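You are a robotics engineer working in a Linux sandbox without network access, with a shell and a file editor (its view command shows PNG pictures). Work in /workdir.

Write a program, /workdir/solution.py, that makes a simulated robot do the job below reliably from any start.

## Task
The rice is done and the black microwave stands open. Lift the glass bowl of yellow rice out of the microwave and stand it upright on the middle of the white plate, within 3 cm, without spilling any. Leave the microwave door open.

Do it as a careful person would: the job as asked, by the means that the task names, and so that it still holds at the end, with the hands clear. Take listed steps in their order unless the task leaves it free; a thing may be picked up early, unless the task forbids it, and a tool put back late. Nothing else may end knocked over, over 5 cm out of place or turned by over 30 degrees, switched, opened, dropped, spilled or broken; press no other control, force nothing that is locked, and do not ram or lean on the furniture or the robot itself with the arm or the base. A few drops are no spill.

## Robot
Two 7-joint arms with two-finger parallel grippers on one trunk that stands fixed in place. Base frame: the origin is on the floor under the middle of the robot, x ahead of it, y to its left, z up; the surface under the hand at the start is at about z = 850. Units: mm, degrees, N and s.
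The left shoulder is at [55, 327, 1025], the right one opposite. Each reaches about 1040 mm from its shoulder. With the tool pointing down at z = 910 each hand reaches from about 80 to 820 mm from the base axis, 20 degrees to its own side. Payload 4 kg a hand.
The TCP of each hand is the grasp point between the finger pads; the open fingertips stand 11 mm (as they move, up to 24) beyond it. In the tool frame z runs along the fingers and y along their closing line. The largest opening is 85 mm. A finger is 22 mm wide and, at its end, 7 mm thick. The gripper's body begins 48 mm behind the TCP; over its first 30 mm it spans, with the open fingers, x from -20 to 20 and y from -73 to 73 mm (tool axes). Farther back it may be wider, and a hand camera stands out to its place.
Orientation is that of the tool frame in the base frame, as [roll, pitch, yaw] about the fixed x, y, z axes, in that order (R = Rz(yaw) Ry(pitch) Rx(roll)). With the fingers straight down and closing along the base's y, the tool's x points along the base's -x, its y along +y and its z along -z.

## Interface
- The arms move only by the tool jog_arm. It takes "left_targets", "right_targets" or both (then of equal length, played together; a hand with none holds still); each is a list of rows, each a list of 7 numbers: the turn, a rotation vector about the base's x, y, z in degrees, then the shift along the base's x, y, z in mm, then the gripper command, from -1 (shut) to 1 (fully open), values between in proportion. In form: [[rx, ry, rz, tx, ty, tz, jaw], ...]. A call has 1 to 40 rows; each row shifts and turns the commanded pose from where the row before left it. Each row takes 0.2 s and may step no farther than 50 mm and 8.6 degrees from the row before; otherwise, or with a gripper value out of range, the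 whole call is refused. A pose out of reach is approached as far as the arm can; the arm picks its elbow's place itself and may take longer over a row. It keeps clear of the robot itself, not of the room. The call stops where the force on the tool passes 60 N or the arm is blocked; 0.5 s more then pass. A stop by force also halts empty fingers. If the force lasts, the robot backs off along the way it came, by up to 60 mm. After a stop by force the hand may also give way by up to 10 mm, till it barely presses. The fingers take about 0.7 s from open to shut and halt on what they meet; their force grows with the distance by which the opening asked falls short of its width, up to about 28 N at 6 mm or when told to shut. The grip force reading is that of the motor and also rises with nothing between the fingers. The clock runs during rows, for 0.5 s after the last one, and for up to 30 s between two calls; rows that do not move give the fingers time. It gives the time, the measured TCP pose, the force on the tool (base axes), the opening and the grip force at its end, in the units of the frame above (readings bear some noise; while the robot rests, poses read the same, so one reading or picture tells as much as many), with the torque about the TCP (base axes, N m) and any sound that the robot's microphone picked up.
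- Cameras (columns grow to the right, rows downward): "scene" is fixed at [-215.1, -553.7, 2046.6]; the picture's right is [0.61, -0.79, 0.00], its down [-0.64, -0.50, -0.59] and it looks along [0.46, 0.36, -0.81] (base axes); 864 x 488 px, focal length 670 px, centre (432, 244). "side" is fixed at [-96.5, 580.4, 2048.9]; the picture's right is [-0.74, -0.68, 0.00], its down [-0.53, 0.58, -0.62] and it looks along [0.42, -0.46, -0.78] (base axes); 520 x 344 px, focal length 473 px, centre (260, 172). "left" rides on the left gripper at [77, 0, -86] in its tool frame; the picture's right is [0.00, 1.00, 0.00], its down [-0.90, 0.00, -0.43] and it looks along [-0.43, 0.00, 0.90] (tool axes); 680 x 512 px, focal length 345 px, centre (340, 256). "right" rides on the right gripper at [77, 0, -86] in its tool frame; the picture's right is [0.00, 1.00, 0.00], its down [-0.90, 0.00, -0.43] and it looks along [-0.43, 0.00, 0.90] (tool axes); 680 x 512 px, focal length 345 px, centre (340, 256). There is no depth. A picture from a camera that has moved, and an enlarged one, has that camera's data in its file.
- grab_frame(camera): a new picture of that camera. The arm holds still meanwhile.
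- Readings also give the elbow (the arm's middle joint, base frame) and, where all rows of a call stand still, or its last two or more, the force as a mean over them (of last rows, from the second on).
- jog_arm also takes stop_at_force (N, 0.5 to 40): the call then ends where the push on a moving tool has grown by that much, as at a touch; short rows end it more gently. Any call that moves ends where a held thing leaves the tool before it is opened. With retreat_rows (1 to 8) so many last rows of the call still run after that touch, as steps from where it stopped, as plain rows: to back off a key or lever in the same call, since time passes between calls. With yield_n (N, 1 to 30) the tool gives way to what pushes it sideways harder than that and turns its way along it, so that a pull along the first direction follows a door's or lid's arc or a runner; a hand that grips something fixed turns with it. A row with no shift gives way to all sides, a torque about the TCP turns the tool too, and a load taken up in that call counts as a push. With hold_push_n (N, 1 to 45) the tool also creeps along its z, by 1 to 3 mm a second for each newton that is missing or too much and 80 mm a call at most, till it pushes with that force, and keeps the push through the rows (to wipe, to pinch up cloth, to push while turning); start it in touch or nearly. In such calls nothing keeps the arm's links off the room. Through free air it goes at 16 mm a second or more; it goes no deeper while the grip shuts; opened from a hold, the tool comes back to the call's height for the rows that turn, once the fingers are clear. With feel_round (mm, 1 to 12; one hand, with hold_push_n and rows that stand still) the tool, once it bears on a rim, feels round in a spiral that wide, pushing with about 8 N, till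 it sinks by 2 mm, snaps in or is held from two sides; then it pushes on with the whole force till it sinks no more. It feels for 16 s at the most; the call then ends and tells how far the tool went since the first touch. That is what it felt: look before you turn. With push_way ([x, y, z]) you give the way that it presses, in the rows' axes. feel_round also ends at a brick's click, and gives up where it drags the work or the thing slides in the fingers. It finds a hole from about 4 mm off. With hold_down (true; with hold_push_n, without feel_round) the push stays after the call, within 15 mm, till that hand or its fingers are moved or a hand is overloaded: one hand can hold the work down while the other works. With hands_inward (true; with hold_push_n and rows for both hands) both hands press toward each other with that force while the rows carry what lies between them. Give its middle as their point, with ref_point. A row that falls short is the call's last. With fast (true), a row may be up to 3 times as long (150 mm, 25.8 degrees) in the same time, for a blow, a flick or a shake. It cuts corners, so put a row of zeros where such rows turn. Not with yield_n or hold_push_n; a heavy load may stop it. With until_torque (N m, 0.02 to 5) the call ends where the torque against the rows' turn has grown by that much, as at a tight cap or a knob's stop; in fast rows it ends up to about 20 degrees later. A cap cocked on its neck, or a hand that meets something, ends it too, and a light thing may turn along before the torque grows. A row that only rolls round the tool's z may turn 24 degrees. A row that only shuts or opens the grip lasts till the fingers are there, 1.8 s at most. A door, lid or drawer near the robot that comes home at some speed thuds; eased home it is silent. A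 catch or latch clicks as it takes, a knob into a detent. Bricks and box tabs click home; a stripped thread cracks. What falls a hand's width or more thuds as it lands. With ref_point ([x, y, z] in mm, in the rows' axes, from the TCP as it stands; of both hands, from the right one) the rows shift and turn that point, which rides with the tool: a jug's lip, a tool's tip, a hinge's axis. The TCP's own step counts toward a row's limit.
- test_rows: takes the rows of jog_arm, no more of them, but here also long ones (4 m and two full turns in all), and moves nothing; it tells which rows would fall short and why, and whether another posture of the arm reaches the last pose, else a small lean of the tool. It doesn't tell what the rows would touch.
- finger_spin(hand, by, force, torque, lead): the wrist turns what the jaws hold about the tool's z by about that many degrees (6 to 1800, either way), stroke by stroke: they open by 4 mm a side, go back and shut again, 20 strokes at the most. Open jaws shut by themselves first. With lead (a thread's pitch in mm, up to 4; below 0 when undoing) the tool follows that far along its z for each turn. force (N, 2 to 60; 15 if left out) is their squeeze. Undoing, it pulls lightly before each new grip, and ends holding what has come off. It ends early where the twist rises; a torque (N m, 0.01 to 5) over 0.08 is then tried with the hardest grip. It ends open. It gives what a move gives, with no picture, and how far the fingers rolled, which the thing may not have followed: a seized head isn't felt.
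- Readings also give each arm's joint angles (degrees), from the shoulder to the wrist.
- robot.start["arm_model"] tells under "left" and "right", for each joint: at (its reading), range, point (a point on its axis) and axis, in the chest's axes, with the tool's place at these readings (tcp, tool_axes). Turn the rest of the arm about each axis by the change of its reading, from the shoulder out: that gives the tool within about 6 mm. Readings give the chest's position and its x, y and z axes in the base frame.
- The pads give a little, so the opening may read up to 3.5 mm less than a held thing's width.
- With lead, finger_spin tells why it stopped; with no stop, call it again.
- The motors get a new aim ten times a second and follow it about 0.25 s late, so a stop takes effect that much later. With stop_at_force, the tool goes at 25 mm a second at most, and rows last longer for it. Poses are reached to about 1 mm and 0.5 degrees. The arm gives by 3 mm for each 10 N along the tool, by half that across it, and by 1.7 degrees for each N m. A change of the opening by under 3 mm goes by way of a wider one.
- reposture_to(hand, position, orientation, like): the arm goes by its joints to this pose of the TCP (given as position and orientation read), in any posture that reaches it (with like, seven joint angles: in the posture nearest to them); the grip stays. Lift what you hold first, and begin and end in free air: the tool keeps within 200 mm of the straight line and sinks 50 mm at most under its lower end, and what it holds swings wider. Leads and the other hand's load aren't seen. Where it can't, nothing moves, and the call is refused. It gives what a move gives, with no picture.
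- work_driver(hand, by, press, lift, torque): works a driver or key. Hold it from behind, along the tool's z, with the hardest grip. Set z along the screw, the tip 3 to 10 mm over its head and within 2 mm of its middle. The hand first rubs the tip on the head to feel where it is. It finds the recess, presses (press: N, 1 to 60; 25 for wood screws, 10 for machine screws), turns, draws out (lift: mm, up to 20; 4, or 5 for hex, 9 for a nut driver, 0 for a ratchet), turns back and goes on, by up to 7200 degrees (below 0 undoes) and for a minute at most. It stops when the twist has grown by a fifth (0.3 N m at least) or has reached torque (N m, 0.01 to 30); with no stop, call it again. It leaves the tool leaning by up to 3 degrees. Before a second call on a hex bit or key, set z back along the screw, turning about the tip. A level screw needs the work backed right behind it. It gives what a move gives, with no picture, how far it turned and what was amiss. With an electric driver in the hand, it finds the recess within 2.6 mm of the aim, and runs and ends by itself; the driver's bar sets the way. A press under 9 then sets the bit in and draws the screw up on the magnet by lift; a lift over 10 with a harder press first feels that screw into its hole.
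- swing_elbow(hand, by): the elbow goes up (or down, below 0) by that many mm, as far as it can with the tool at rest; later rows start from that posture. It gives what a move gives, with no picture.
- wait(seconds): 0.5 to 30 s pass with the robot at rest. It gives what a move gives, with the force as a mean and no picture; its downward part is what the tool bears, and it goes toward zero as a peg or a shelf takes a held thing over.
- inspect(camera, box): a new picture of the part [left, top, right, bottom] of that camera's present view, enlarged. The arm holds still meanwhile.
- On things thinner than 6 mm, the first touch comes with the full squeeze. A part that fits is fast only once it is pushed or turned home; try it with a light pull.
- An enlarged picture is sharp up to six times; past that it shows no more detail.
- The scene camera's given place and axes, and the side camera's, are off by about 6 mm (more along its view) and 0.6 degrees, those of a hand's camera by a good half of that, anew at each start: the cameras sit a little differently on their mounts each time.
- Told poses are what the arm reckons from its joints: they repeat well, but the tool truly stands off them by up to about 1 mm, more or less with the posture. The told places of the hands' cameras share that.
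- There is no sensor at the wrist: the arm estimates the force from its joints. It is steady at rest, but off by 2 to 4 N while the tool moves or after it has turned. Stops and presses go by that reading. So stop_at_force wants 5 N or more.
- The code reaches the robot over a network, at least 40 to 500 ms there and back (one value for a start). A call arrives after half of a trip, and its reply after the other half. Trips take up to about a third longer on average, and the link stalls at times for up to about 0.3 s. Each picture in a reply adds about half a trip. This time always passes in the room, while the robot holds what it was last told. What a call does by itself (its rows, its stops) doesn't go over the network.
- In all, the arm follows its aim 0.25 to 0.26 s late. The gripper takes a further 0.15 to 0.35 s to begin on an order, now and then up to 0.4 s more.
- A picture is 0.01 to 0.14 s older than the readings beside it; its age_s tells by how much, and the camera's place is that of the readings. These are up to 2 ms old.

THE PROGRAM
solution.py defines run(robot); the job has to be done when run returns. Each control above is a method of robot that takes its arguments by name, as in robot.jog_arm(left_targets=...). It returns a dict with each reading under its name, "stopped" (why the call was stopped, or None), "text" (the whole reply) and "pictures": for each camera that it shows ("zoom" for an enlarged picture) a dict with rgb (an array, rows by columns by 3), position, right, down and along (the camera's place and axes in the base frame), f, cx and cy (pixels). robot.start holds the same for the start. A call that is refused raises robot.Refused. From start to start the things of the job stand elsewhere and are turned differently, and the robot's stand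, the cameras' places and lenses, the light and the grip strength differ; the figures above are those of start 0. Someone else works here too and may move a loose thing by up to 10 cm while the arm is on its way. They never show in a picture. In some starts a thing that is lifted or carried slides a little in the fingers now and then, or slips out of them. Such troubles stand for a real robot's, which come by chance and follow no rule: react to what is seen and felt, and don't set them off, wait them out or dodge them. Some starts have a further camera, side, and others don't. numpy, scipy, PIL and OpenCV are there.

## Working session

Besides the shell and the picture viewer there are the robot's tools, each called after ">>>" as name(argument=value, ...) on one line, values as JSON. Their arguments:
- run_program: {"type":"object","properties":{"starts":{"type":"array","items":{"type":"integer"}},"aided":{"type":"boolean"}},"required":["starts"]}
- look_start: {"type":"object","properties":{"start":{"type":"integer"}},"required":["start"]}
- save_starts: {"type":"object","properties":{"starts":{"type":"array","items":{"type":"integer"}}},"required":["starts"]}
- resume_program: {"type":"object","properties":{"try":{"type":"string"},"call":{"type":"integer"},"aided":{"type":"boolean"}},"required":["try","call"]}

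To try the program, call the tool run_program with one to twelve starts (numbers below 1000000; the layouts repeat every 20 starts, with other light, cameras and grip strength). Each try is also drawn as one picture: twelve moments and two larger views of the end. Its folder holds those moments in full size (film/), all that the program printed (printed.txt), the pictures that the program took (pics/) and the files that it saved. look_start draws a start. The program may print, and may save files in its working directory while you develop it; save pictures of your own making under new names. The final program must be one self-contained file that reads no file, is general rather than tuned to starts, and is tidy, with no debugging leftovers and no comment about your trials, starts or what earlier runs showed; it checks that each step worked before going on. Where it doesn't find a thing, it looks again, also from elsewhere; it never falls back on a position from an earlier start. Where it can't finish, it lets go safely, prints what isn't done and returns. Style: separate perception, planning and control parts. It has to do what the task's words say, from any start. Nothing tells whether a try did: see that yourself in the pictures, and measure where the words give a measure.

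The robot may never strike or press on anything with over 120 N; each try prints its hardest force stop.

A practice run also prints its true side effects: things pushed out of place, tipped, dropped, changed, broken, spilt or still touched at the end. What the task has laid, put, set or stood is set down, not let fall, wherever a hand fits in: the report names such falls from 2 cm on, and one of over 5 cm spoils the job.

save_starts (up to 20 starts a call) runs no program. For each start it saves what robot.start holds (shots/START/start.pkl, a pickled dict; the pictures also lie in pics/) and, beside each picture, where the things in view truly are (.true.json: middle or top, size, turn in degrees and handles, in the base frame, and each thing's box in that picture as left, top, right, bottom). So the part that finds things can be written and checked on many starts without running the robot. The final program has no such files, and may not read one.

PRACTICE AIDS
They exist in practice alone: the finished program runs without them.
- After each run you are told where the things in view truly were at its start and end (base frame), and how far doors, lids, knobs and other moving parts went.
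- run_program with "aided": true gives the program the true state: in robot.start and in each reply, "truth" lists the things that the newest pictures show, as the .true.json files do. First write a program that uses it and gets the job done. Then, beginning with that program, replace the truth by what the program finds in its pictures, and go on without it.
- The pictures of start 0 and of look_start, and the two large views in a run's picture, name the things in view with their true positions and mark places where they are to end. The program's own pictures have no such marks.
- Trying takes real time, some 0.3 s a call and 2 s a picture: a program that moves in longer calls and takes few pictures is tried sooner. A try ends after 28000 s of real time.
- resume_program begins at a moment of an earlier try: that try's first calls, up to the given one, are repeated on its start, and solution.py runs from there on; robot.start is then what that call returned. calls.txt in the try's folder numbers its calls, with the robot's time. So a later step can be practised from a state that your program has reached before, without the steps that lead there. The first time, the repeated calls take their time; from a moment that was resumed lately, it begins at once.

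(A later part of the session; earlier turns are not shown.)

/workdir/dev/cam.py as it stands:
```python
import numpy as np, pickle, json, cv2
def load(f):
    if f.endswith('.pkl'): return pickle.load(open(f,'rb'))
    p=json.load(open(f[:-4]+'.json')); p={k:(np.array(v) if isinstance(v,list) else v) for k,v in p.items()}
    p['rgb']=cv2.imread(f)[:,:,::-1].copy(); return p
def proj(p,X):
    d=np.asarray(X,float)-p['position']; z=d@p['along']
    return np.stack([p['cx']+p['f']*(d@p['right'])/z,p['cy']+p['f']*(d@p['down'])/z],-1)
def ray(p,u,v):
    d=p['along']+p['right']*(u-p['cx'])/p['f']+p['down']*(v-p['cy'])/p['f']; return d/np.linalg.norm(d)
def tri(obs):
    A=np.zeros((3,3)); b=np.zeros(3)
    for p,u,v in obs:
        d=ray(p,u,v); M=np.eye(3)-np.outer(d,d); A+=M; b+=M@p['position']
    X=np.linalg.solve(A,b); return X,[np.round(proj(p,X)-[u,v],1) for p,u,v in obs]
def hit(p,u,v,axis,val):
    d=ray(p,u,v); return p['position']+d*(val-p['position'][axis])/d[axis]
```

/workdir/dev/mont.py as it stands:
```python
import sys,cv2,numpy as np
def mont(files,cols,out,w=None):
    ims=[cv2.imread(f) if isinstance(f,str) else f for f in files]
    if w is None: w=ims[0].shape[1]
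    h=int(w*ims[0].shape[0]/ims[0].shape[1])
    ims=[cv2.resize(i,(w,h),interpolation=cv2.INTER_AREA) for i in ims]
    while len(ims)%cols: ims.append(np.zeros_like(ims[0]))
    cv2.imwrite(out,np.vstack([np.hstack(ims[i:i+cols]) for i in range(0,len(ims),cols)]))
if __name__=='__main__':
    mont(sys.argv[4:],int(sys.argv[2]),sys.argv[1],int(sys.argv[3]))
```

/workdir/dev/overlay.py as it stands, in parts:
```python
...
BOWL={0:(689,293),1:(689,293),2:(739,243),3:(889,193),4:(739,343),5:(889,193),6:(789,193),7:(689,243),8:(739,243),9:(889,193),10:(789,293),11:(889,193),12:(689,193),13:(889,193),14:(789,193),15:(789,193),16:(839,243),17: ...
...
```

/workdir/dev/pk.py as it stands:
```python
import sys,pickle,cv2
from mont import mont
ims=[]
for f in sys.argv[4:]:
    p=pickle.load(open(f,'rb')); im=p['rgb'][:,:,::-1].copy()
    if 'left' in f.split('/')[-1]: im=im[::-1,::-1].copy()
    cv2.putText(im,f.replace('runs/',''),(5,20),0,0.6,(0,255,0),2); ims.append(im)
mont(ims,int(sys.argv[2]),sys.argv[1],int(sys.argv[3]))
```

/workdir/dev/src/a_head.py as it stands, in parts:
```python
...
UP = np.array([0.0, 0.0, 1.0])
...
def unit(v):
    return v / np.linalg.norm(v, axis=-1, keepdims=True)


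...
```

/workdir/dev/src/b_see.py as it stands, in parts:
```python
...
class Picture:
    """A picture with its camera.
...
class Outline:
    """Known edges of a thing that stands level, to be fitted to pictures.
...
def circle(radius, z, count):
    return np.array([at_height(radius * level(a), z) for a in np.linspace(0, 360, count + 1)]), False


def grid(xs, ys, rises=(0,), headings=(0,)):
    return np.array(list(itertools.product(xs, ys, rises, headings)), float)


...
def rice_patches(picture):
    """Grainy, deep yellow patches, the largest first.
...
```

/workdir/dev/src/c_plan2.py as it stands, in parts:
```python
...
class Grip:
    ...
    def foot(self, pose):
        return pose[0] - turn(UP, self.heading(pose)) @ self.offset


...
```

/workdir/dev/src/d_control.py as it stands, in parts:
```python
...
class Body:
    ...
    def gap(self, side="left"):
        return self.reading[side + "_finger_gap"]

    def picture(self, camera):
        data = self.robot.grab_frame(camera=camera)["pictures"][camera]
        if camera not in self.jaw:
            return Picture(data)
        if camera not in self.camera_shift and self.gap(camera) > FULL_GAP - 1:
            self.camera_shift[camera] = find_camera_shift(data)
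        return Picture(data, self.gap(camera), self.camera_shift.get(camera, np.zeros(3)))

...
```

```bash
cd /workdir; cat dev/src/b_see.py
```

```text
# ======================================================================================
# Perception: the microwave, the rice bowl and the plate in pictures
# ======================================================================================

class Picture:
    """A picture with its camera.

    A hand's camera also has its shift on the mount, and the gap of the fingers before it.
    """

    def __init__(self, data, gap=None, shift=np.zeros(3)):
        self.rgb = np.asarray(data["rgb"], np.uint8)
        self.axes = np.array([data["right"], data["down"], data["along"]], float)
        self.position = data["position"] + self.axes.T @ HAND_CAMERA_AXES @ shift
        self.f = float(data["f"])
        self.centre = np.array([data["cx"], data["cy"]], float) - 0.5
        self.clear = np.zeros(self.rgb.shape[:2], np.uint8)
        self.clear[3:-3, 3:-3] = 1
        self.gradients = {}
        if gap is not None:
            self.hide_fingers(gap, HAND_CAMERA + shift)

    def hide_fingers(self, gap, camera):
        tip = PAD_TIP + 2 - 0.0018 * gap ** 2
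        finger = [(x, gap / 2 + y, z) for x in (-14, 14)
                  for y, z in ((-3, tip), (11, tip), (-3, tip - 42), (27, tip - 45))]
        links = [(x, y, z) for x in (-21, 21)
                 for y, z in ((gap / 2 + 2, tip - 42), (gap / 2 + 30, tip - 42), (80, -62), (5, -62))]
        palm = [(x, y, z) for x in (-35, 35) for y in (0, 45) for z in (-55, -70)]
        for part, side in itertools.product((finger, links, palm), (-1, 1)):
            local = (np.array(part) * (1, side, 1) - camera) @ HAND_CAMERA_AXES.T
            corners = self.centre + self.f * local[:, :2] / local[:, 2:]
            cv2.fillConvexPoly(self.clear, cv2.convexHull(corners.astype(np.int32)), 0)

    def project(self, points):
        """Pixels of points; those behind the camera land far outside the picture."""
        local = (points - self.position) @ self.axes.T
        return self.centre + self.f * local[..., :2] / np.maximum(local[..., 2:], 1e-3)

    def rays(self, pixels):
        flat = (np.asarray(pixels, float) - self.centre) / self.f
        return unit(np.concatenate([flat, np.ones_like(flat[..., :1])], axis=-1) @ self.axes)

    def gradient(self, blur):
        """Slopes of the three colours' logarithms, so that dim and bright edges count alike."""
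        if blur not in self.gradients:
            smooth = cv2.GaussianBlur(np.log(self.rgb.astype(np.float32) + 25), (0, 0), blur)
            self.gradients[blur] = [cv2.Sobel(smooth, -1, *way, scale=blur / 8) for way in ((1, 0), (0, 1))]
        return self.gradients[blur]

    def edges(self, points, tangents, sided, blur):
        """How clearly (0 to 1) an edge runs through each point along its tangent; NaN if hidden.

        Points come as rows of guesses. Where sided, the edge's left has to be the brighter side.
        """
        pixels = self.project(points)
        along = unit(self.project(points + tangents) - pixels + 1e-9)[..., None]
        maps = np.clip(pixels, -9, 9999).astype(np.float32)
        slope_x, slope_y = (cv2.remap(g, maps, None, cv2.INTER_LINEAR) for g in self.gradient(blur))
        across = slope_x * along[..., 1, :] - slope_y * along[..., 0, :]
        lengthwise = slope_x * along[..., 0, :] + slope_y * along[..., 1, :]
        size = np.where(sided, across.mean(axis=-1), np.sqrt((across ** 2).mean(axis=-1)))
        size = np.maximum(size - np.sqrt((lengthwise ** 2).mean(axis=-1)), 0)
        visible = cv2.remap(self.clear, maps, None, cv2.INTER_NEAREST) > 0
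        return np.where(visible, size / (size + 0.03), np.nan)


class Outline:
    """Known edges of a thing that stands level, to be fitted to pictures.

    A guess is x, y, a rise (which takes up a camera's error in pitch) and a heading.
    """

    UNSEEN = 0.15               # what a hidden piece of edge counts

    def __init__(self, strokes, freedom):
        self.freedom = freedom
        self.points = np.vstack([(line[1:] + line[:-1]) / 2 for line, _ in strokes])
        self.tangents = np.vstack([unit(np.diff(line, axis=0)) for line, _ in strokes])
        self.sided = np.concatenate([[sided] * (len(line) - 1) for line, sided in strokes])

    def edges(self, pictures, guesses, blur):
        axes = Rotation.from_euler("z", guesses[:, 3:], True).as_matrix().transpose(0, 2, 1)
        points = self.points @ axes + guesses[:, None, :3]
        return np.hstack([picture.edges(points, self.tangents @ axes, self.sided, blur)
                          for picture in pictures])

    def scores(self, pictures, guesses, blur):
        return np.nan_to_num(self.edges(pictures, guesses, blur), nan=self.UNSEEN).mean(axis=1)

    def refine(self, pictures, guess):
        offsets = np.array(list(itertools.product(*[(0, -f, f) if f else (0,) for f in self.freedom])))
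        for step, blur in ((4, 3.0), (2, 2.0), (1, 1.2), (0.5, 1.2)):
            for _ in range(8):
                guesses = guess + step * offsets
                best = guesses[self.scores(pictures, guesses, blur).argmax()]
                if np.allclose(best, guess):
                    break
                guess = best
        return guess

    def fit(self, pictures, guesses):
        """Best place near any of the guesses, how clear its edges are, and the share in view."""
        scores = np.concatenate([self.scores(pictures, part, 4.0)
                                 for part in np.array_split(guesses, len(guesses) // 1000 + 1)])
        found = []
        for _ in range(5):
            start = guesses[scores.argmax()]
            found.append(self.refine(pictures, start))
            scores[np.linalg.norm((guesses - start)[:, :3], axis=1) < 15 * self.freedom[0]] = 0
        found = np.array(found)
        best = found[self.scores(pictures, found, 1.2).argmax()]
        edges = self.edges(pictures, best[None], 1.2)
        seen = np.isfinite(edges)
        return best, float(edges[seen].sum() / max(seen.sum(), 1)), float(seen.mean())


def stroke(corners, sided=False, spacing=10.0):
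    pieces = [np.linspace(a, b, int(np.linalg.norm(np.subtract(b, a)) / spacing) + 1, endpoint=False)
              for a, b in zip(corners, corners[1:])]
    return np.vstack(pieces + [corners[-1]]), sided


def circle(radius, z, count):
    return np.array([at_height(radius * level(a), z) for a in np.linspace(0, 360, count + 1)]), False


def grid(xs, ys, rises=(0,), headings=(0,)):
    return np.array(list(itertools.product(xs, ys, rises, headings)), float)


MICROWAVE_OUTLINE = Outline([
    stroke([(-161, 168, 892), (-161, -170, 892), (-161, -170, 1099), (-161, 168, 1099),
            (-161, 168, 892)]),                                                      # mouth
    stroke([(-161, 106, 1102.5), (-161, -85, 1102.5), (-161, -85, 1123), (-161, 106, 1123),
            (-161, 106, 1102.5)], sided=True),                                       # warning label
    stroke([(-161, -210, 863.5), (-161, 190, 863.5)], sided=True),                   # lower edge
    stroke([(-161, 195, 1120), (-161, 195, 870)], sided=True),                       # hinge side
    stroke([(155, 168, 1040), (155, 168, 930)]),                                     # far corner
    circle(144, 917, 50)], freedom=(1, 1, 0.4, 0.2))
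PLATE_OUTLINE = Outline([circle(PLATE_RADIUS, PLATE_RIM_Z, 90)], freedom=(1, 1, 0, 0))
FINGER_OUTLINE = Outline(                       # the wide open pads, in the tool frame
    [stroke([(x, side * y, z) for x, y, z in corners], spacing=1.5) for side in (-1, 1) for corners in (
        [(11.4, 44.2, 8.5), (11.4, 49.2, 8.5), (11.4, 49.2, -26.5), (11.4, 44.2, -26.5), (11.4, 44.2, 8.5)],
        [(9.4, 42, 8.5), (-7.6, 42, 8.5)], [(-9.6, 42, 5.5), (-9.6, 42, -26.5)])],
    freedom=(0.25, 0.25, 0.25, 0))


def find_camera_shift(data):
    """How far a hand's camera sits off its told place, from where it shows the open fingers."""
    picture = Picture({**data, "position": HAND_CAMERA, **dict(zip(("right", "down", "along"), HAND_CAMERA_AXES))})
    steps = np.arange(-12, 12.1, 2)
    guess, clarity, _ = FINGER_OUTLINE.fit([picture], grid(steps, steps, steps))
    return -guess[:3] if clarity > 0.5 else np.zeros(3)


def find_microwave(pictures):
    """Frame at the middle of the turntable, x into the cavity; None if it doesn't show."""
    guesses = grid(np.arange(560, 1060, 12), np.arange(-60, 500, 10), headings=(-12, -6, 0, 6, 12))
    (x, y, _, heading), clarity, share = MICROWAVE_OUTLINE.fit(pictures, guesses)
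    return Frame(x, y, heading) if clarity > 0.45 and share > 0.4 else None


def find_plate(picture, near, reach):
    """Middle of the plate within reach of a place, and the share of its rim in view; or None."""
    steps = np.arange(-reach, reach + 1, 6.0)
    (x, y, _, _), clarity, share = PLATE_OUTLINE.fit([picture], grid(near[0] + steps, near[1] + steps))
    return (np.array([x, y, PLATE_WELL_Z]), share) if clarity > 0.5 and share > 0.5 else None


class Rice:
    """A patch of rice in a picture: the way to its middle, and how far away its width puts it."""

    def __init__(self, picture, patch):
        rows, columns = np.nonzero(patch)
        rays = picture.rays(np.c_[columns, rows])
        self.camera, self.pixel = picture.position, 1 / picture.f
        self.area = len(rows)
        self.whole = not (cv2.dilate(patch, np.ones((5, 5), np.uint8)) > picture.clear).any()
        middle = unit(rays.mean(axis=0))
        left = unit(np.cross(UP, middle))
        angles = np.arcsin(rays @ left)
        self.way = unit(middle + left * (angles.max() + angles.min()) / 2)
        self.distance = RICE_RADIUS / np.sin((np.ptp(angles) + self.pixel) / 2)

    def misfit(self, foot):
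        """Sideways, upward and lengthwise deviation from a bowl's place, in usual errors."""
        offset = foot + RICE_HEIGHT * UP - self.camera
        left = unit(np.cross(UP, self.way))
        distance = np.linalg.norm(offset)
        across = 2 + 0.006 * distance
        lengthwise = 1 + 0.01 * distance + 2 * self.pixel * distance ** 2 / (2 * RICE_RADIUS)
        return np.array([offset @ left / across, offset @ np.cross(self.way, left) / (across + 1),
                         (distance - self.distance) / lengthwise / (1 if self.whole else 20)])

    def foot(self, z):
        """The place of a bowl that stands at this height, and how badly it fits."""
        fit = optimize.least_squares(lambda xy: self.misfit(at_height(xy, z)),
                                     (self.camera + self.distance * self.way)[:2])
        return at_height(fit.x, z), float(np.linalg.norm(fit.fun))

    def sag(self, foot):
        """How much lower than at this place a bowl hangs that is seen from the side."""
        run = flat_distance(foot, self.camera) / np.hypot(*self.way[:2])
        return float(foot[2] + RICE_HEIGHT - self.camera[2] - run * self.way[2])


def rice_patches(picture):
    """Grainy, deep yellow patches, the largest first.

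    Each grows from its clearest part into the parts that reflections on the glass make pale.
    """
    red, green, blue = cv2.split(cv2.GaussianBlur(picture.rgb.astype(np.float32), (0, 0), 0.9))
    yellowness = (0.35 * red + 0.65 * green - blue) / (0.35 * red + 0.65 * green + 10)
    warm = (green < 1.03 * red) & (green > 0.4 * red) & (picture.clear > 0)
    shade = np.log(green + 10)
    grain = cv2.blur(np.abs(shade - cv2.GaussianBlur(shade, (0, 0), 2.5)), (5, 5))
    square = np.ones((3, 3), np.uint8)
    seeds = cv2.morphologyEx((warm & (yellowness > 0.5) & (grain > 0.03)).astype(np.uint8),
                             cv2.MORPH_OPEN, square)
    labels, _ = ndimage.label(seeds)
    sizes = np.bincount(labels.ravel())[1:]
    patches, taken = [], np.zeros(seeds.shape, bool)
    for index in np.argsort(-sizes)[:6]:
        seed = labels == index + 1
        if sizes[index] < 40 or (seed & taken).any():
            continue
        away = ndimage.distance_transform_edt(~seed) / np.sqrt(sizes[index])
        around = np.median(yellowness[(away > 0.5) & (away < 1.2)])
        least = around + 0.35 * (np.median(yellowness[seed]) - around)
        grown = (warm & (yellowness > least) & (away < 1.5)).astype(np.uint8)
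        grown = cv2.morphologyEx(cv2.morphologyEx(grown, cv2.MORPH_CLOSE, square), cv2.MORPH_OPEN, square)
        patch = ndimage.binary_fill_holes(ndimage.binary_propagation(seed, mask=(grown > 0) | seed))
        taken |= patch
        if np.median(grain[patch]) > 0.035:
            patches.append(Rice(picture, patch.astype(np.uint8)))
    return sorted(patches, key=lambda rice: -rice.area)


def find_bowl(picture, kitchen, plate):
    """Foot of the bowl where it stands on the turntable, the counter or the plate; or None."""
    for rice in rice_patches(picture):
        fits = [rice.foot(z) for z in (TURNTABLE_Z, COUNTER_Z, PLATE_WELL_Z)]
        fits = [(misfit, foot) for foot, misfit in fits if kitchen.support(foot, plate) == foot[2]]
        if fits and rice.whole and min(fits, key=lambda fit: fit[0])[0] < 4:
            return min(fits, key=lambda fit: fit[0])[1]
    return None


def find_held_rice(picture, foot):
    """The rice of a bowl that is expected at this place; None if it isn't about there."""
    way = unit(foot + RICE_HEIGHT * UP - picture.position)
    reach = 35 / np.linalg.norm(foot - picture.position)
    return next((rice for rice in rice_patches(picture) if np.linalg.norm(rice.way - way) < reach), None)
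```

```bash
cd /workdir; cat dev/src/c_plan.py; cat runs/010_start1/log.txt | cut -c1-240; ls runs/010_start15 | head -30; sed -n 1,60p runs/010_start15/calls.txt | cut -c1-200
```

```text
# ======================================================================================
# Planning: arm model, clearances, grasps and paths
# ======================================================================================

class ArmModel:
    """Kinematics of one arm, and balls that cover its links and its hand."""

    LEVER = 300.0               # mm of shift that count as much as a radian of turn

    def __init__(self, start, side):
        model = start["arm_model"][side]
        self.home = np.array(model["at"])
        self.limits = np.array(model["range"])
        self.points = np.array(model["point"]) + start["chest position"]
        self.axes = unit(np.array(model["axis"]))
        self.tool = (np.array(start[side + "_position"]),
                     Rotation.from_euler("xyz", start[side + "_orientation"], True).as_matrix())
        self.shoulder = at_height(self.points[0], self.points[1][2])

    def chain(self, joints):
        """Tool pose, and a point and the direction of each joint's axis."""
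        rotation, shift, points, axes = np.eye(3), np.zeros(3), [], []
        for point, axis, angle in zip(self.points, self.axes, joints - self.home):
            points.append(rotation @ point + shift)
            axes.append(rotation @ axis)
            rotation = rotation @ turn(axis, angle)
            shift = points[-1] - rotation @ point
        pose = (rotation @ self.tool[0] + shift, rotation @ self.tool[1])
        return pose, np.array(points), np.array(axes)

    def pose(self, joints):
        return self.chain(joints)[0]

    def jacobian(self, joints):
        pose, points, axes = self.chain(joints)
        return pose, np.vstack([np.cross(axes, pose[0] - points).T / self.LEVER, axes.T])

    def solve(self, joints, target):
        """Joints for a pose by the least motion, as the controller finds them; None if none."""
        for _ in range(40):
            (position, rotation), jacobian = self.jacobian(joints)
            error = np.r_[(target[0] - position) / self.LEVER,
                          np.radians(turn_between(rotation, target[1]))]
            if np.abs(error).max() < 1e-3:
                return joints
            step = jacobian.T @ np.linalg.solve(jacobian @ jacobian.T + 1e-4 * np.eye(6), error)
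            joints = joints + np.degrees(step * min(1.0, 0.3 / np.abs(step).max()))
        return None

    def follow(self, joints, path):
        """Postures along a path of poses; None if a part of it is out of reach."""
        postures, last = [], self.pose(joints)
        for pose in path:
            for target in between(last, pose, 20, 5):
                joints = self.solve(joints, target)
                if joints is None:
                    return None
                postures.append(joints)
            last = pose
        return postures

    def raise_elbow(self, joints):
        """Postures that set the upper arm nearly upright while the tool stays in place."""
        postures, target = [], self.pose(joints)
        while abs(joints[1]) > 10:
            idle = np.linalg.svd(self.jacobian(joints)[1])[2][-1]
            better = self.solve(joints - 5 * np.sign(idle[1] * joints[1]) * idle, target)
            if better is None or abs(better[1]) > abs(joints[1]) - 0.25:
                break
            joints = better
            postures.append(joints)
        return postures

    def joint_margin(self, postures):
        postures = np.asarray(postures)
        return float(min((postures - self.limits[:, 0]).min(), (self.limits[:, 1] - postures).min()))

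    def balls(self, joints, gap):
        """Rows of x, y, z, radius for the upper arm, the forearm and the hand."""
        pose, points, _ = self.chain(joints)
        links = [np.c_[np.linspace(points[1], points[3], 9)[1:], np.full(8, 58.0)],
                 np.c_[np.linspace(points[3], points[5], 8)[1:], np.full(7, 50.0)]]
        return np.vstack(links + [place(hand_balls(gap), pose)])


def place(balls, pose):
    return np.c_[balls[:, :3] @ pose[1].T + pose[0], balls[:, 3]]


def hand_balls(gap):
    """Rows of x, y, z, radius in the tool frame that mark the outline of the hand."""
    half = [(-55, 17, -87, 0), (-55, 17, -123, 0),                          # connector box
            (90, 16, -88, 0), (100, 16, -107, 0), (77, 16, -119, 0),        # hand camera
            (70, 35, -161, 13)]                                             # wrist sensor
    for x in (-1, 1):
        half += [(PAD_HALF_WIDTH * x, gap / 2 + 7, PAD_TIP, 0),
                 (14 * x, gap / 2 + 22, -25, 0), (15 * x, 64 + gap / 10, -72, 0)]
    half = np.array(half, float)
    wrist = [(0, 0, z, 38) for z in range(-130, -310, -10)]
    return np.vstack([half, half * (1, -1, 1, 1), wrist])


def box_distance(points, boxes):
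    """Signed distance of each point from the nearest of the boxes (low and high corner)."""
    outside = np.maximum(boxes[:, :3] - points[:, None], points[:, None] - boxes[:, 3:])
    signed = np.linalg.norm(np.maximum(outside, 0), axis=2) + np.minimum(outside.max(axis=2), 0)
    return signed.min(axis=1)


def ball_clearance(balls, others):
    gaps = np.linalg.norm(balls[:, None, :3] - others[:, :3], axis=2)
    return float((gaps - balls[:, 3:] - others[:, 3]).min())


class Kitchen:
    """The microwave and the alcove round it, measured from the middle of the turntable."""

    MOUTH_X, BACK_X, HALF_WIDTH, SILL_Z, CEILING_Z = -161.0, 155.0, 170.0, 891.0, 1099.0
    PANEL_X, PANEL_LEFT_Y, PANEL_RIGHT_Y, HINGE_Y = -198.0, -214.0, -307.0, 198.0
    EDGE_X, RIGHT_WALL_Y, LEFT_WALL_Y = -480.0, -980.0, 368.0
    TURNTABLE_RADIUS, TURNTABLE_LIP_Z = 144.0, 919.0
    LANE_X = -300.0             # the free strip of counter in front of the microwave
    BOXES = np.array([
        (EDGE_X, RIGHT_WALL_Y, 0, 200, LEFT_WALL_Y, COUNTER_Z),
        (MOUTH_X, PANEL_RIGHT_Y, COUNTER_Z, 177, 210, SILL_Z),
        (MOUTH_X, PANEL_RIGHT_Y, CEILING_Z, 177, 210, DOOR_TOP_Z),
        (MOUTH_X, HALF_WIDTH, COUNTER_Z, 177, 210, DOOR_TOP_Z),
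        (MOUTH_X, PANEL_RIGHT_Y, COUNTER_Z, 177, -HALF_WIDTH, DOOR_TOP_Z),
        (BACK_X, PANEL_RIGHT_Y, COUNTER_Z, 177, 210, DOOR_TOP_Z),
        (PANEL_X, PANEL_RIGHT_Y, COUNTER_Z, MOUTH_X, PANEL_LEFT_Y, DOOR_TOP_Z),
        (-330, HINGE_Y, COUNTER_Z, MOUTH_X, 300, DOOR_TOP_Z),               # open door
        (-460, HINGE_Y + 12, COUNTER_Z, -330, 300, DOOR_TOP_Z),
        (-598, HINGE_Y + 22, COUNTER_Z, -460, 300, DOOR_TOP_Z),
        (-374, RIGHT_WALL_Y, 1450, 200, LEFT_WALL_Y, 2400),                 # wall cupboards
        (-515, LEFT_WALL_Y, 0, 200, 530, 2400),
        (-515, -1200, 0, 200, RIGHT_WALL_Y, 2400)])
    MAST = np.array([(-90.0, -40, 700, -5, 40, 1600), (-70, -75, 1435, 55, 75, 1570)])

    def __init__(self, frame):
        self.frame = frame

    def clearance(self, balls):
        points = self.frame.from_base(balls[:, :3])
        radius = np.hypot(points[:, 0], points[:, 1])
        top = np.interp(radius, (110, 135), (TURNTABLE_Z, self.TURNTABLE_LIP_Z))
        beyond = np.c_[radius - self.TURNTABLE_RADIUS, points[:, 2] - top]
        turntable = np.linalg.norm(np.maximum(beyond, 0), axis=1) + np.minimum(beyond.max(axis=1), 0)
        nearest = np.min([turntable, box_distance(points, self.BOXES),
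                          box_distance(balls[:, :3], self.MAST)], axis=0)
        return float((nearest - balls[:, 3]).min())

    def inside(self, point):
        """Whether a point lies in the microwave's cavity, seen from above."""
        x, y, _ = self.frame.from_base(point)
        return self.MOUTH_X < x < self.BACK_X and abs(y) < self.HALF_WIDTH

    def support(self, point, plate):
        """Height of what a bowl would stand on at a point; None where it cannot stand."""
        x, y, _ = self.frame.from_base(point)
        if self.inside(point):
            return TURNTABLE_Z if np.hypot(x, y) < self.TURNTABLE_RADIUS - 20 else None
        if plate is not None and flat_distance(point, plate) < PLATE_RADIUS:
            return PLATE_WELL_Z
        beside = y < self.PANEL_RIGHT_Y or x < self.MOUTH_X
        on_counter = self.EDGE_X < x < self.BACK_X and self.RIGHT_WALL_Y < y < self.HINGE_Y
        return COUNTER_Z if beside and on_counter else None


READY_JOINTS = {"left": np.array([55.0, -3, -3, 113, 37, 70, 83]),      # looks at the microwave
                "right": np.array([-20.0, -15, 0, 113, 0, 78, -130])}   # looks at the counter
LOOKOUTS = [(np.array([400.0, 180, 1070]), pointing(20, 38)),           # for the left hand
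            (np.array([385.0, 180, 1085]), pointing(40, 42)),
            (np.array([385.0, 150, 1085]), pointing(5, 45))]


def plan_getting_ready(arm, joints, side):
    """Postures that draw a downward hand back to the robot, then turn it to its first view.

    Nothing has been seen yet, so the hand keeps to the space next to the robot, and a hand
    that is up at the door's height passes over the door.
    """
    (x, y, z), rotation = arm.pose(joints)
    if z < DOOR_TOP_Z - 50:
        stops = [(330, 200, 1010)] if side == "left" else [(330, -380, 1040)]
    elif side == "left":
        over_door = max(z, DOOR_TOP_Z + 65)
        stops = [(250, y, over_door), (250, 150, over_door)]
    else:
        stops = [(260, y, z)]
    postures = [joints]
    for stop in stops:
        for target in between(arm.pose(postures[-1]), (np.array(stop, float), rotation), 20, 5):
            postures += arm.follow(postures[-1], [target]) or []
            postures += arm.raise_elbow(postures[-1])[:3]
    postures = [np.r_[posture[:6], joints[6]] for posture in postures]
    return postures + list(np.linspace(postures[-1], READY_JOINTS[side], 40)[1:])

43.6 #0 get_ready -> None
45.4 #2 survey_microwave -> None [691.5, 294.0, 0.0] -0.2 ['[0.5, 3.5, -2.1]']
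51.9 #4 search_plate -> None [294.6, -320.4, 856.0]
54.3 #5 watch_plate -> True [294.6, -320.4, 856.0]
54.3 #6 see_bowl -> [698.0, 296.3, 908.0]
57.5 #7 see_bowl -> [689.2, 292.4, 908.0]
60.1 #8 see_bowl -> [689.2, 292.3, 908.0]
64.3 #9 see_bowl -> [689.6, 292.7, 908.0]
71.0 #9 pick_up -> True foot [689.6, 292.7, 908.0] h25 dip26 side1 sw15 gap 6.5
71.8 #10 holds_firmly -> True sag 0.0 gap 6.5/6.5
75.9 #11 holds_firmly -> False sag 7.6 gap 4.0/6.5
77.8 #11 move -> False left {'stop_at_force': 6} [396.1, 216.2, 921.3] stopped in row 6 (left hand): the force on the tool changed by as much as was asked; the c
83.5 #11 let_go -> [439.3, 174.9, 850.0]
83.5 #12 watch_plate -> True [294.6, -320.4, 856.0]
83.5 #13 see_bowl -> [461.7, 190.0, 850.0]
86.6 #14 see_bowl -> [478.1, 195.0, 850.0]
88.0 #15 see_bowl -> [457.8, 188.5, 850.0]
89.0 #15 pick_up -> False
89.0 #16 watch_plate -> True [294.6, -320.4, 856.0]
89.0 #17 see_bowl -> [471.1, 193.0, 850.0]
91.1 #18 see_bowl -> [475.6, 193.7, 850.0]
92.5 #19 see_bowl -> [456.7, 188.7, 850.0]
95.1 #20 see_bowl -> [456.0, 189.0, 850.0]
101.7 #20 pick_up -> True foot [456.0, 189.0, 850.0] h30 dip45 side1 sw0 gap 6.8
102.7 #21 holds_firmly -> True sag 0.0 gap 6.8/6.8
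102.7 #22 watch_plate -> True [294.6, -320.4, 856.0]
106.4 #23 holds_firmly -> True sag 0.0 gap 6.8/6.8
106.4 #24 watch_plate -> True [294.6, -320.4, 856.0]
108.9 #25 holds_firmly -> True sag 0.0 gap 6.1/6.8
108.9 #26 watch_plate -> True [294.6, -319.9, 856.0]
112.2 #27 holds_firmly -> True sag 0.0 gap 6.1/6.8
112.2 #28 watch_plate -> True [294.6, -319.9, 856.0]
115.6 #29 holds_firmly -> True sag 0.0 gap 6.1/6.8
115.6 #30 watch_plate -> True [294.6, -319.9, 856.0]
118.9 #31 holds_firmly -> True sag 0.0 gap 5.5/6.8
118.9 #32 watch_plate -> True [294.6, -320.4, 856.0]
120.4 #33 holds_firmly -> True sag 0.0 gap 5.5/6.8
120.4 #34 watch_plate -> True [294.1, -319.9, 856.0]
121.9 #35 centre_over_plate -> None
125.1 #35 move -> False left {'stop_at_force': 6} [302.4, -255.5, 918.2] stopped in row 7 (left hand): the force on the tool changed by as much as was asked; the c
126.4 #35 move -> False left {'stop_at_force': 6} [302.4, -255.5, 918.0] stopped in row 3 (left hand): the force on the tool changed by as much as was asked; the c
127.7 #35 move -> False left {'stop_at_force': 6} [302.4, -255.6, 917.9] stopped in row 4 (left hand): the force on the tool changed by as much as was asked; the c
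133.5 #35 let_go -> [280.6, -309.9, 856.0]
133.5 #36 watch_plate -> True [294.6, -319.9, 856.0]
133.5 #37 see_bowl -> [300.1, -318.6, 856.0]
01_pic_left.pkl
02_pic_left.pkl
03_pic_right.pkl
04_pic_right.pkl
05_pic_right.pkl
06_pic_left.pkl
07_pic_left.pkl
08_pic_left.pkl
09_pic_left.pkl
10_pic_left.pkl
11_pic_right.pkl
12_pic_left.pkl
13_pic_left.pkl
14_pic_left.pkl
15_pic_right.pkl
16_pic_left.pkl
17_pic_left.pkl
18_pic_left.pkl
19_pic_right.pkl
20_pic_left.pkl
21_pic_left.pkl
22_pic_left.pkl
23_pic_right.pkl
24_pic_left.pkl
25_pic_left.pkl
26_pic_left.pkl
27_pic_right.pkl
28_pic_left.pkl
29_pic_left.pkl
30_pic_left.pkl
1 3.5 s reposture_to
2 7.2 s reposture_to
3 10.9 s reposture_to
4 14.6 s reposture_to
5 18.3 s reposture_to
6 20.9 s reposture_to
7 22.7 s reposture_to
8 25.3 s reposture_to
9 27.9 s reposture_to
10 28.4 s grab_frame
11 30.7 s jog_arm
12 31.2 s grab_frame
13 35.9 s jog_arm
14 36.4 s grab_frame
15 39.7 s jog_arm
16 40.2 s grab_frame
17 43.2 s jog_arm
18 43.7 s grab_frame
19 44.5 s grab_frame
20 47.4 s jog_arm
21 47.9 s grab_frame
22 50.7 s jog_arm
23 51.2 s grab_frame
24 55.9 s jog_arm
25 56.3 s grab_frame
26 59.7 s jog_arm
27 62.0 s jog_arm
28 64.4 s jog_arm
29 65.7 s jog_arm
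30 66.2 s grab_frame
31 70.6 s jog_arm
32 73.4 s jog_arm
33 75.8 s jog_arm
34 76.3 s grab_frame
35 77.1 s grab_frame
36 81.4 s jog_arm
37 81.8 s grab_frame
38 85.0 s jog_arm
39 85.4 s grab_frame
40 87.7 s jog_arm
41 88.1 s grab_frame
42 88.8 s grab_frame
43 91.0 s jog_arm
44 91.4 s grab_frame
45 93.9 s jog_arm
46 94.4 s grab_frame
47 97.9 s jog_arm
48 98.3 s grab_frame
49 99.0 s grab_frame
50 101.1 s jog_arm
51 101.5 s grab_frame
52 103.3 s jog_arm
53 103.8 s grab_frame
54 105.3 s jog_arm
55 105.8 s grab_frame
56 106.5 s grab_frame
57 108.2 s jog_arm
58 108.7 s grab_frame
59 110.5 s jog_arm
60 110.9 s grab_frame
```

```bash
cd /workdir; R=runs/010_start15; python3 dev/pk.py /tmp/m.png 3 560 $R/09_pic_left.pkl $R/10_pic_left.pkl $R/12_pic_left.pkl $R/13_pic_left.pkl $R/14_pic_left.pkl $R/41_pic_left.pkl; ls $R | tail -20; cat $R/printed.txt
```

```text
34_pic_left.pkl
35_pic_right.pkl
36_pic_left.pkl
37_pic_left.pkl
38_pic_left.pkl
39_pic_right.pkl
40_pic_left.pkl
41_pic_left.pkl
42_pic_left.pkl
43_pic_right.pkl
44_pic_left.pkl
45_pic_left.pkl
46_pic_left.pkl
calls.txt
film
film.png
log.txt
pics
printed.txt
solution.py
Not done: the bowl does not stand on the middle of the plate (the bowl would not stay in the fingers or in place).
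```

View /tmp/m.png

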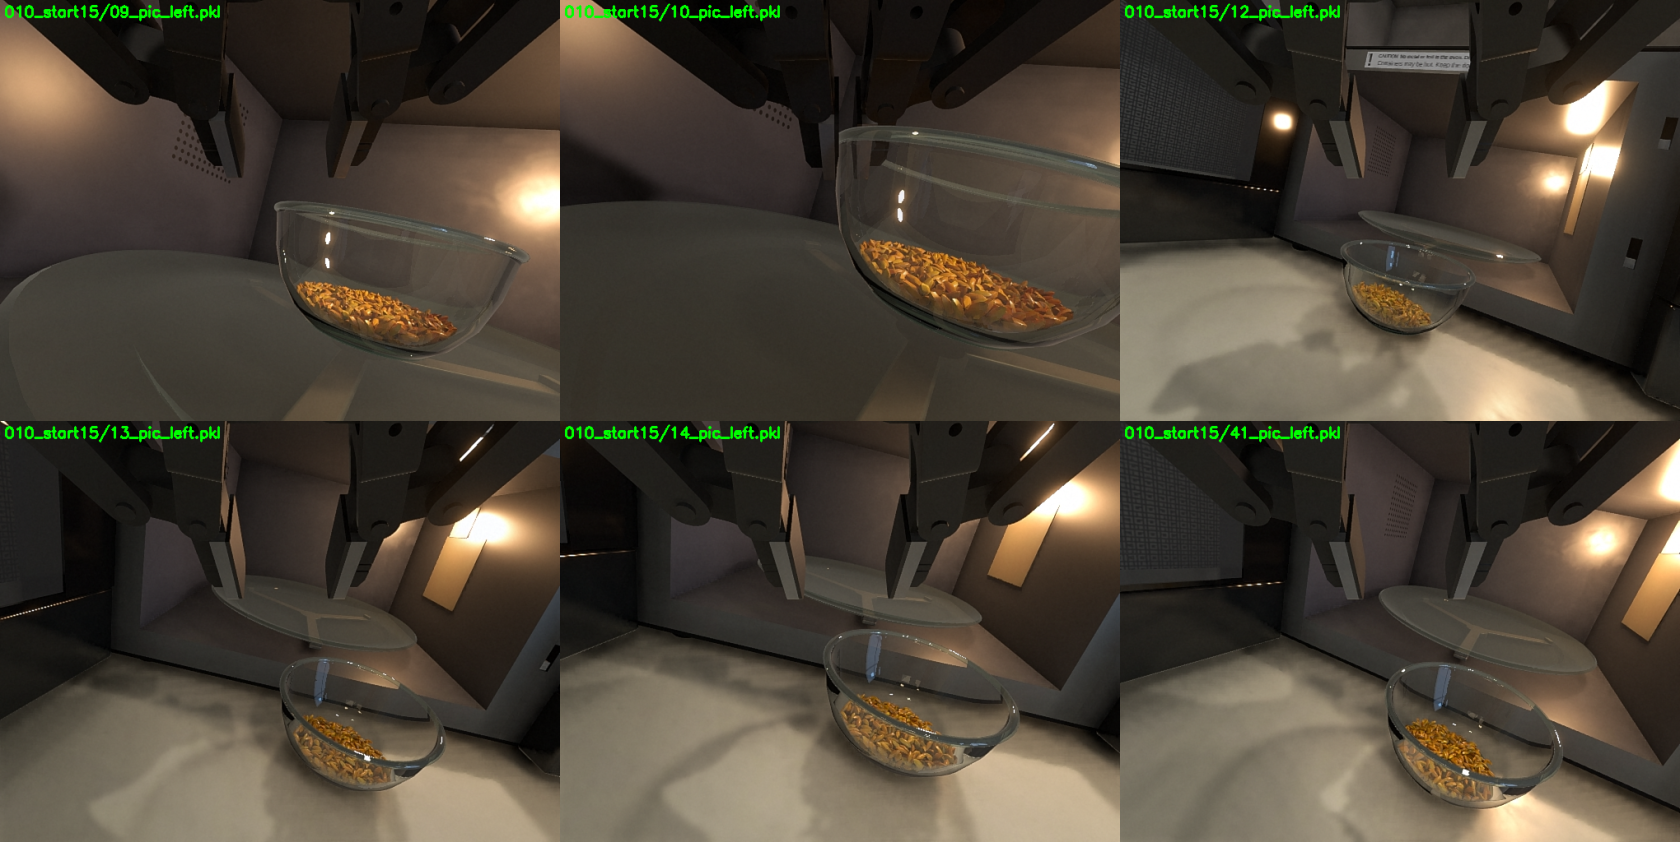

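```bash
cd /workdir; cat dev/build.sh dev/data.py; cat > dev/t13.py <<'E'
import sys,pickle,numpy as np,cv2
sys.path.insert(0,'.'); sys.path.insert(0,'dev')
src=''.join(open(f'dev/src/{n}.py').read() for n in 'a_head b_see c_plan c_plan2'.split())
src=src.replace("self.area = len(rows)","self.area = len(rows); self.patch=patch")
exec(src)
ims=[]
for f in sys.argv[1:]:
    d=pickle.load(open(f,'rb')); cam=f.split('_')[-1][:-4]
    p=Picture(d,d['reading'][cam+'_finger_gap'],d['shift'] if d['shift'] is not None else np.zeros(3))
    im=p.rgb.copy(); rs=rice_patches(p)
    for r,c in zip(rs,[(0,255,0),(255,0,0),(0,0,255),(255,0,255),(0,255,255),(255,255,255)]):
        cs,_=cv2.findContours(r.patch,cv2.RETR_LIST,cv2.CHAIN_APPROX_NONE); cv2.drawContours(im,cs,-1,c,1)
    print(f,[(r.area,np.round(r.foot(850)[0]).tolist(),round(r.foot(850)[1],1)) for r in rs])
    ys,xs=np.nonzero(rs[0].patch) if rs else ([256],[340]); cy,cx=int(np.mean(ys)),int(np.mean(xs))
    im=np.pad(im,((130,130),(130,130),(0,0)))[cy:cy+260,cx:cx+260][::-1,::-1]
    ims.append(cv2.resize(np.ascontiguousarray(im),None,fx=2,fy=2,interpolation=cv2.INTER_CUBIC))
while len(ims)%3: ims.append(np.zeros_like(ims[0]))
cv2.imwrite('/tmp/m.png',np.vstack([np.hstack(ims[i:i+3]) for i in range(0,len(ims),3)])[...,::-1])
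E
R=runs/010_start15; python3 dev/t13.py $R/{12,13,14,41,42}_pic_left.pkl runs/010_start1/14_pic_left.pkl
```

```text
#!/bin/bash
cd /workdir/dev/src; out=/workdir/solution.py; : > $out; for f in "$@"; do cat $f.py >> $out; done; python3 -m py_compile $out && wc -l $out
import glob,pickle,numpy as np
from overlay import BOWL
def pics(pattern,runs=('008','009')):
    for r in runs:
        for f in sorted(glob.glob(f'/workdir/runs/{r}_start*/{pattern}.pkl')):
            p=pickle.load(open(f,'rb')); p['file']=f[14:]; p['start']=int(f.split('start')[1].split('/')[0]); p['T']={t['name']:t for t in p['truth'] if 'centre' in t}; p['side']=f[:-4].split('_')[-1]
            yield p
runs/010_start15/12_pic_left.pkl [(3032, [578.0, 175.0, 850.0], 0.8)]
runs/010_start15/13_pic_left.pkl [(1819, [598.0, 159.0, 850.0], 2.8), (1145, [669.0, 130.0, 850.0], 20.7)]
runs/010_start15/14_pic_left.pkl [(4832, [565.0, 168.0, 850.0], 1.5), (1258, [639.0, 149.0, 850.0], 8.0)]
runs/010_start15/41_pic_left.pkl [(3258, [590.0, 171.0, 850.0], 2.0), (477, [790.0, 164.0, 850.0], 37.4)]
runs/010_start15/42_pic_left.pkl [(4659, [568.0, 170.0, 850.0], 1.6), (829, [662.0, 175.0, 850.0], 9.4)]
runs/010_start1/14_pic_left.pkl [(3197, [478.0, 195.0, 850.0], 0.7), (717, [616.0, 228.0, 850.0], 26.8), (334, [663.0, 304.0, 850.0], 33.1)]
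```

View /tmp/m.png

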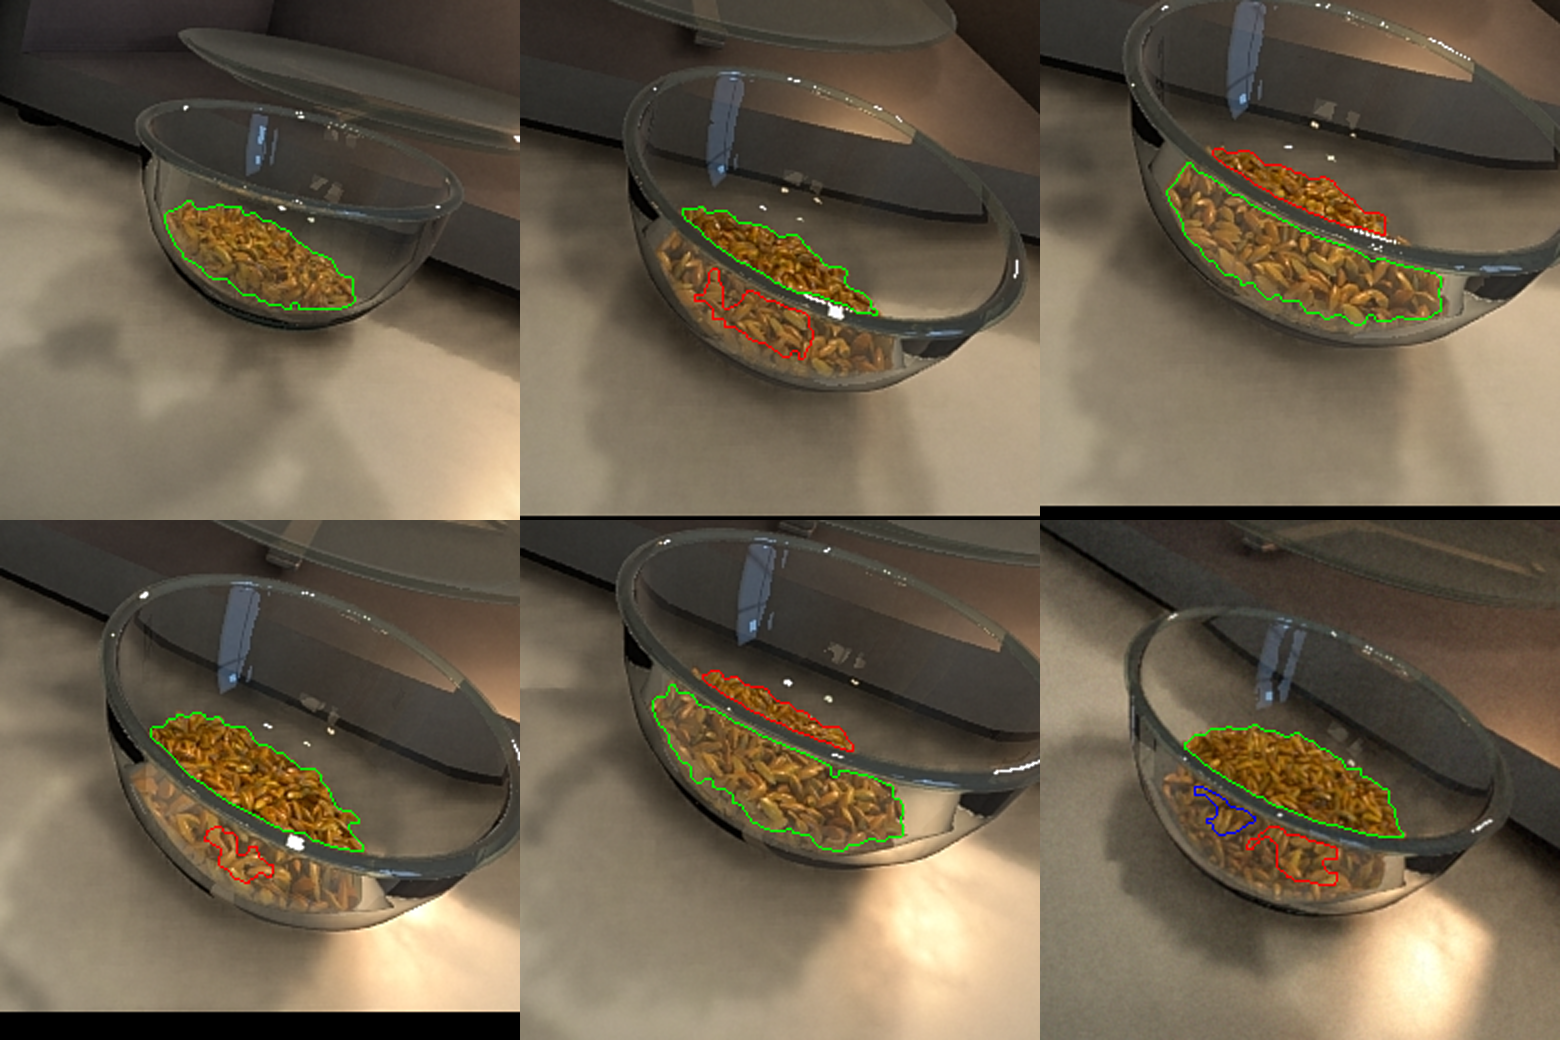

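```bash
cd /workdir; cat dev/overlay.py | head -5; ls runs/008_start0 runs/009_start4; cat > dev/t14.py <<'E'
import sys,pickle,glob,numpy as np,cv2
sys.path.insert(0,'.'); sys.path.insert(0,'dev')
exec(''.join(open(f'dev/src/{n}.py').read() for n in 'a_head b_see c_plan c_plan2'.split()))
from data import pics
from overlay import BOWL
def rim_outline(picture,foot,R,Z,T):
    line=circle(R,Z,72)[0]
    along=np.cross(UP,line)
    aside=T*unit(np.cross(along,foot+line-picture.position))
    return Outline([(line+aside,False),(line-aside,False)],freedom=(0.5,0.5,0,0))
def fit(p,foot,R=59,Z=54,T=3):
    s=np.arange(-30,31,2.)
    g,c,sh=rim_outline(p,foot,R,Z,T).fit([p],grid(foot[0]+s,foot[1]+s,(foot[2],)))
    return g[:3],c,sh
cases=[]
for n in (12,13,14,41,42):
    d=pickle.load(open(f'runs/010_start15/{n}_pic_left.pkl','rb'))
    cases.append((f'15/{n}',Picture(d,d['reading']['left_finger_gap'],d['shift']),np.array([575,167,850.])))
for n in (13,14,15,18,19,20):
    d=pickle.load(open(f'runs/010_start1/{n}_pic_left.pkl','rb'))
    cases.append((f'1/{n}',Picture(d,d['reading']['left_finger_gap'],d['shift']),np.array([456,189,850.])))
if __name__=='__main__':
  for name,p,t in cases:
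    f=rice_patches(p)[0].foot(850)[0]
    print(name,np.round(f-t)[:2],[ (np.round(g-t,1)[:2].tolist(),round(c,2)) for g,c,sh in (fit(p,f,*a) for a in [(59,54,3),(59.5,54.5,2.5),(58.5,54,3),(59,55,2)])])
E
python3 dev/t14.py
```

```text
import sys; sys.path.insert(0,'dev')
from cam import *
from mont import mont
BOWL={0:(689,293),1:(689,293),2:(739,243),3:(889,193),4:(739,343),5:(889,193),6:(789,193),7:(689,243),8:(739,243),9:(889,193),10:(789,293),11:(889,193),12:(689,193),13:(889,193),14:(789,193),15:(789,193),16:(839,243),17:(789,293),18:(789,243),19:(689,293)}
def line(im,p,A,B,c=(0,255,0)):
runs/008_start0:
01_ready_left.pkl
02_ready_right.pkl
03_ready_scene.pkl
04_view_right.pkl
05_app0_left.pkl
06_app1_left.pkl
07_entry_left.pkl
08_shut_left.pkl
09_lift_left.pkl
10_exit0_left.pkl
11_exit1_left.pkl
12_exit2_left.pkl
13_exit2_left.pkl
14_exit2_left.pkl
15_exit2_left.pkl
16_exit_right.pkl
17_carry_left.pkl
18_carry_left.pkl
19_carry_left.pkl
20_carry_left.pkl
21_carry_left.pkl
22_over_right.pkl
23_down_left.pkl
24_open_left.pkl
25_away_left.pkl
26_away_right.pkl
27_away_scene.pkl
calls.txt
film
film.png
pics
printed.txt
solution.py

runs/009_start4:
01_ready_left.pkl
02_ready_right.pkl
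03_ready_scene.pkl
04_look_left.pkl
05_wide_right.pkl
06_view_right.pkl
07_app0_left.pkl
08_app1_left.pkl
09_entry_left.pkl
10_shut_left.pkl
11_lift_left.pkl
12_exit_left.pkl
13_exit_right.pkl
14_carry_left.pkl
15_carry_left.pkl
16_carry_left.pkl
17_carry_left.pkl
18_carry_left.pkl
19_over_right.pkl
20_down_left.pkl
21_open_left.pkl
22_away_left.pkl
23_away_right.pkl
24_away_scene.pkl
calls.txt
film
film.png
pics
printed.txt
solution.py
15/12 [3. 8.] [([3.9, 0.8], 0.35), ([-6.1, 2.3], 0.37), ([-5.9, 3.8], 0.31), ([-5.9, -1.0], 0.4)]
15/13 [23. -8.] [([3.7, -3.2], 0.41), ([0.5, -1.0], 0.45), ([3.0, -3.0], 0.41), ([-2.5, 0.8], 0.47)]
15/14 [-10.   1.] [([4.6, -3.6], 0.4), ([0.1, -0.3], 0.44), ([4.1, -3.6], 0.38), ([2.6, -2.3], 0.45)]
15/41 [15.  4.] [([0.7, -0.2], 0.44), ([-0.1, -0.7], 0.48), ([3.7, -1.5], 0.42), ([1.4, -0.7], 0.48)]
15/42 [-7.  3.] [([5.3, -0.7], 0.44), ([4.3, -1.0], 0.48), ([5.0, -0.5], 0.43), ([2.3, -0.7], 0.5)]
1/13 [6. 1.] [([8.0, 4.0], 0.4), ([4.7, 2.5], 0.44), ([7.5, 4.3], 0.4), ([2.5, 1.3], 0.48)]
1/14 [22.  6.] [([1.9, 1.3], 0.43), ([4.1, 2.3], 0.5), ([2.1, 0.5], 0.45), ([2.9, 2.0], 0.59)]
1/15 [ 2. -0.] [([2.5, 1.5], 0.42), ([4.0, 2.8], 0.46), ([1.8, 1.3], 0.45), ([2.8, 2.0], 0.55)]
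1/18 [20.  5.] [([2.3, 1.7], 0.44), ([4.3, 2.2], 0.49), ([1.8, 1.5], 0.46), ([3.1, 2.0], 0.56)]
1/19 [ 1. -0.] [([5.4, 2.4], 0.4), ([4.2, 2.7], 0.47), ([1.7, 1.2], 0.44), ([2.9, 1.9], 0.54)]
1/20 [-0.  0.] [([1.5, 1.8], 0.37), ([3.0, 2.8], 0.4), ([0.7, 1.8], 0.4), ([1.7, 2.0], 0.52)]
```

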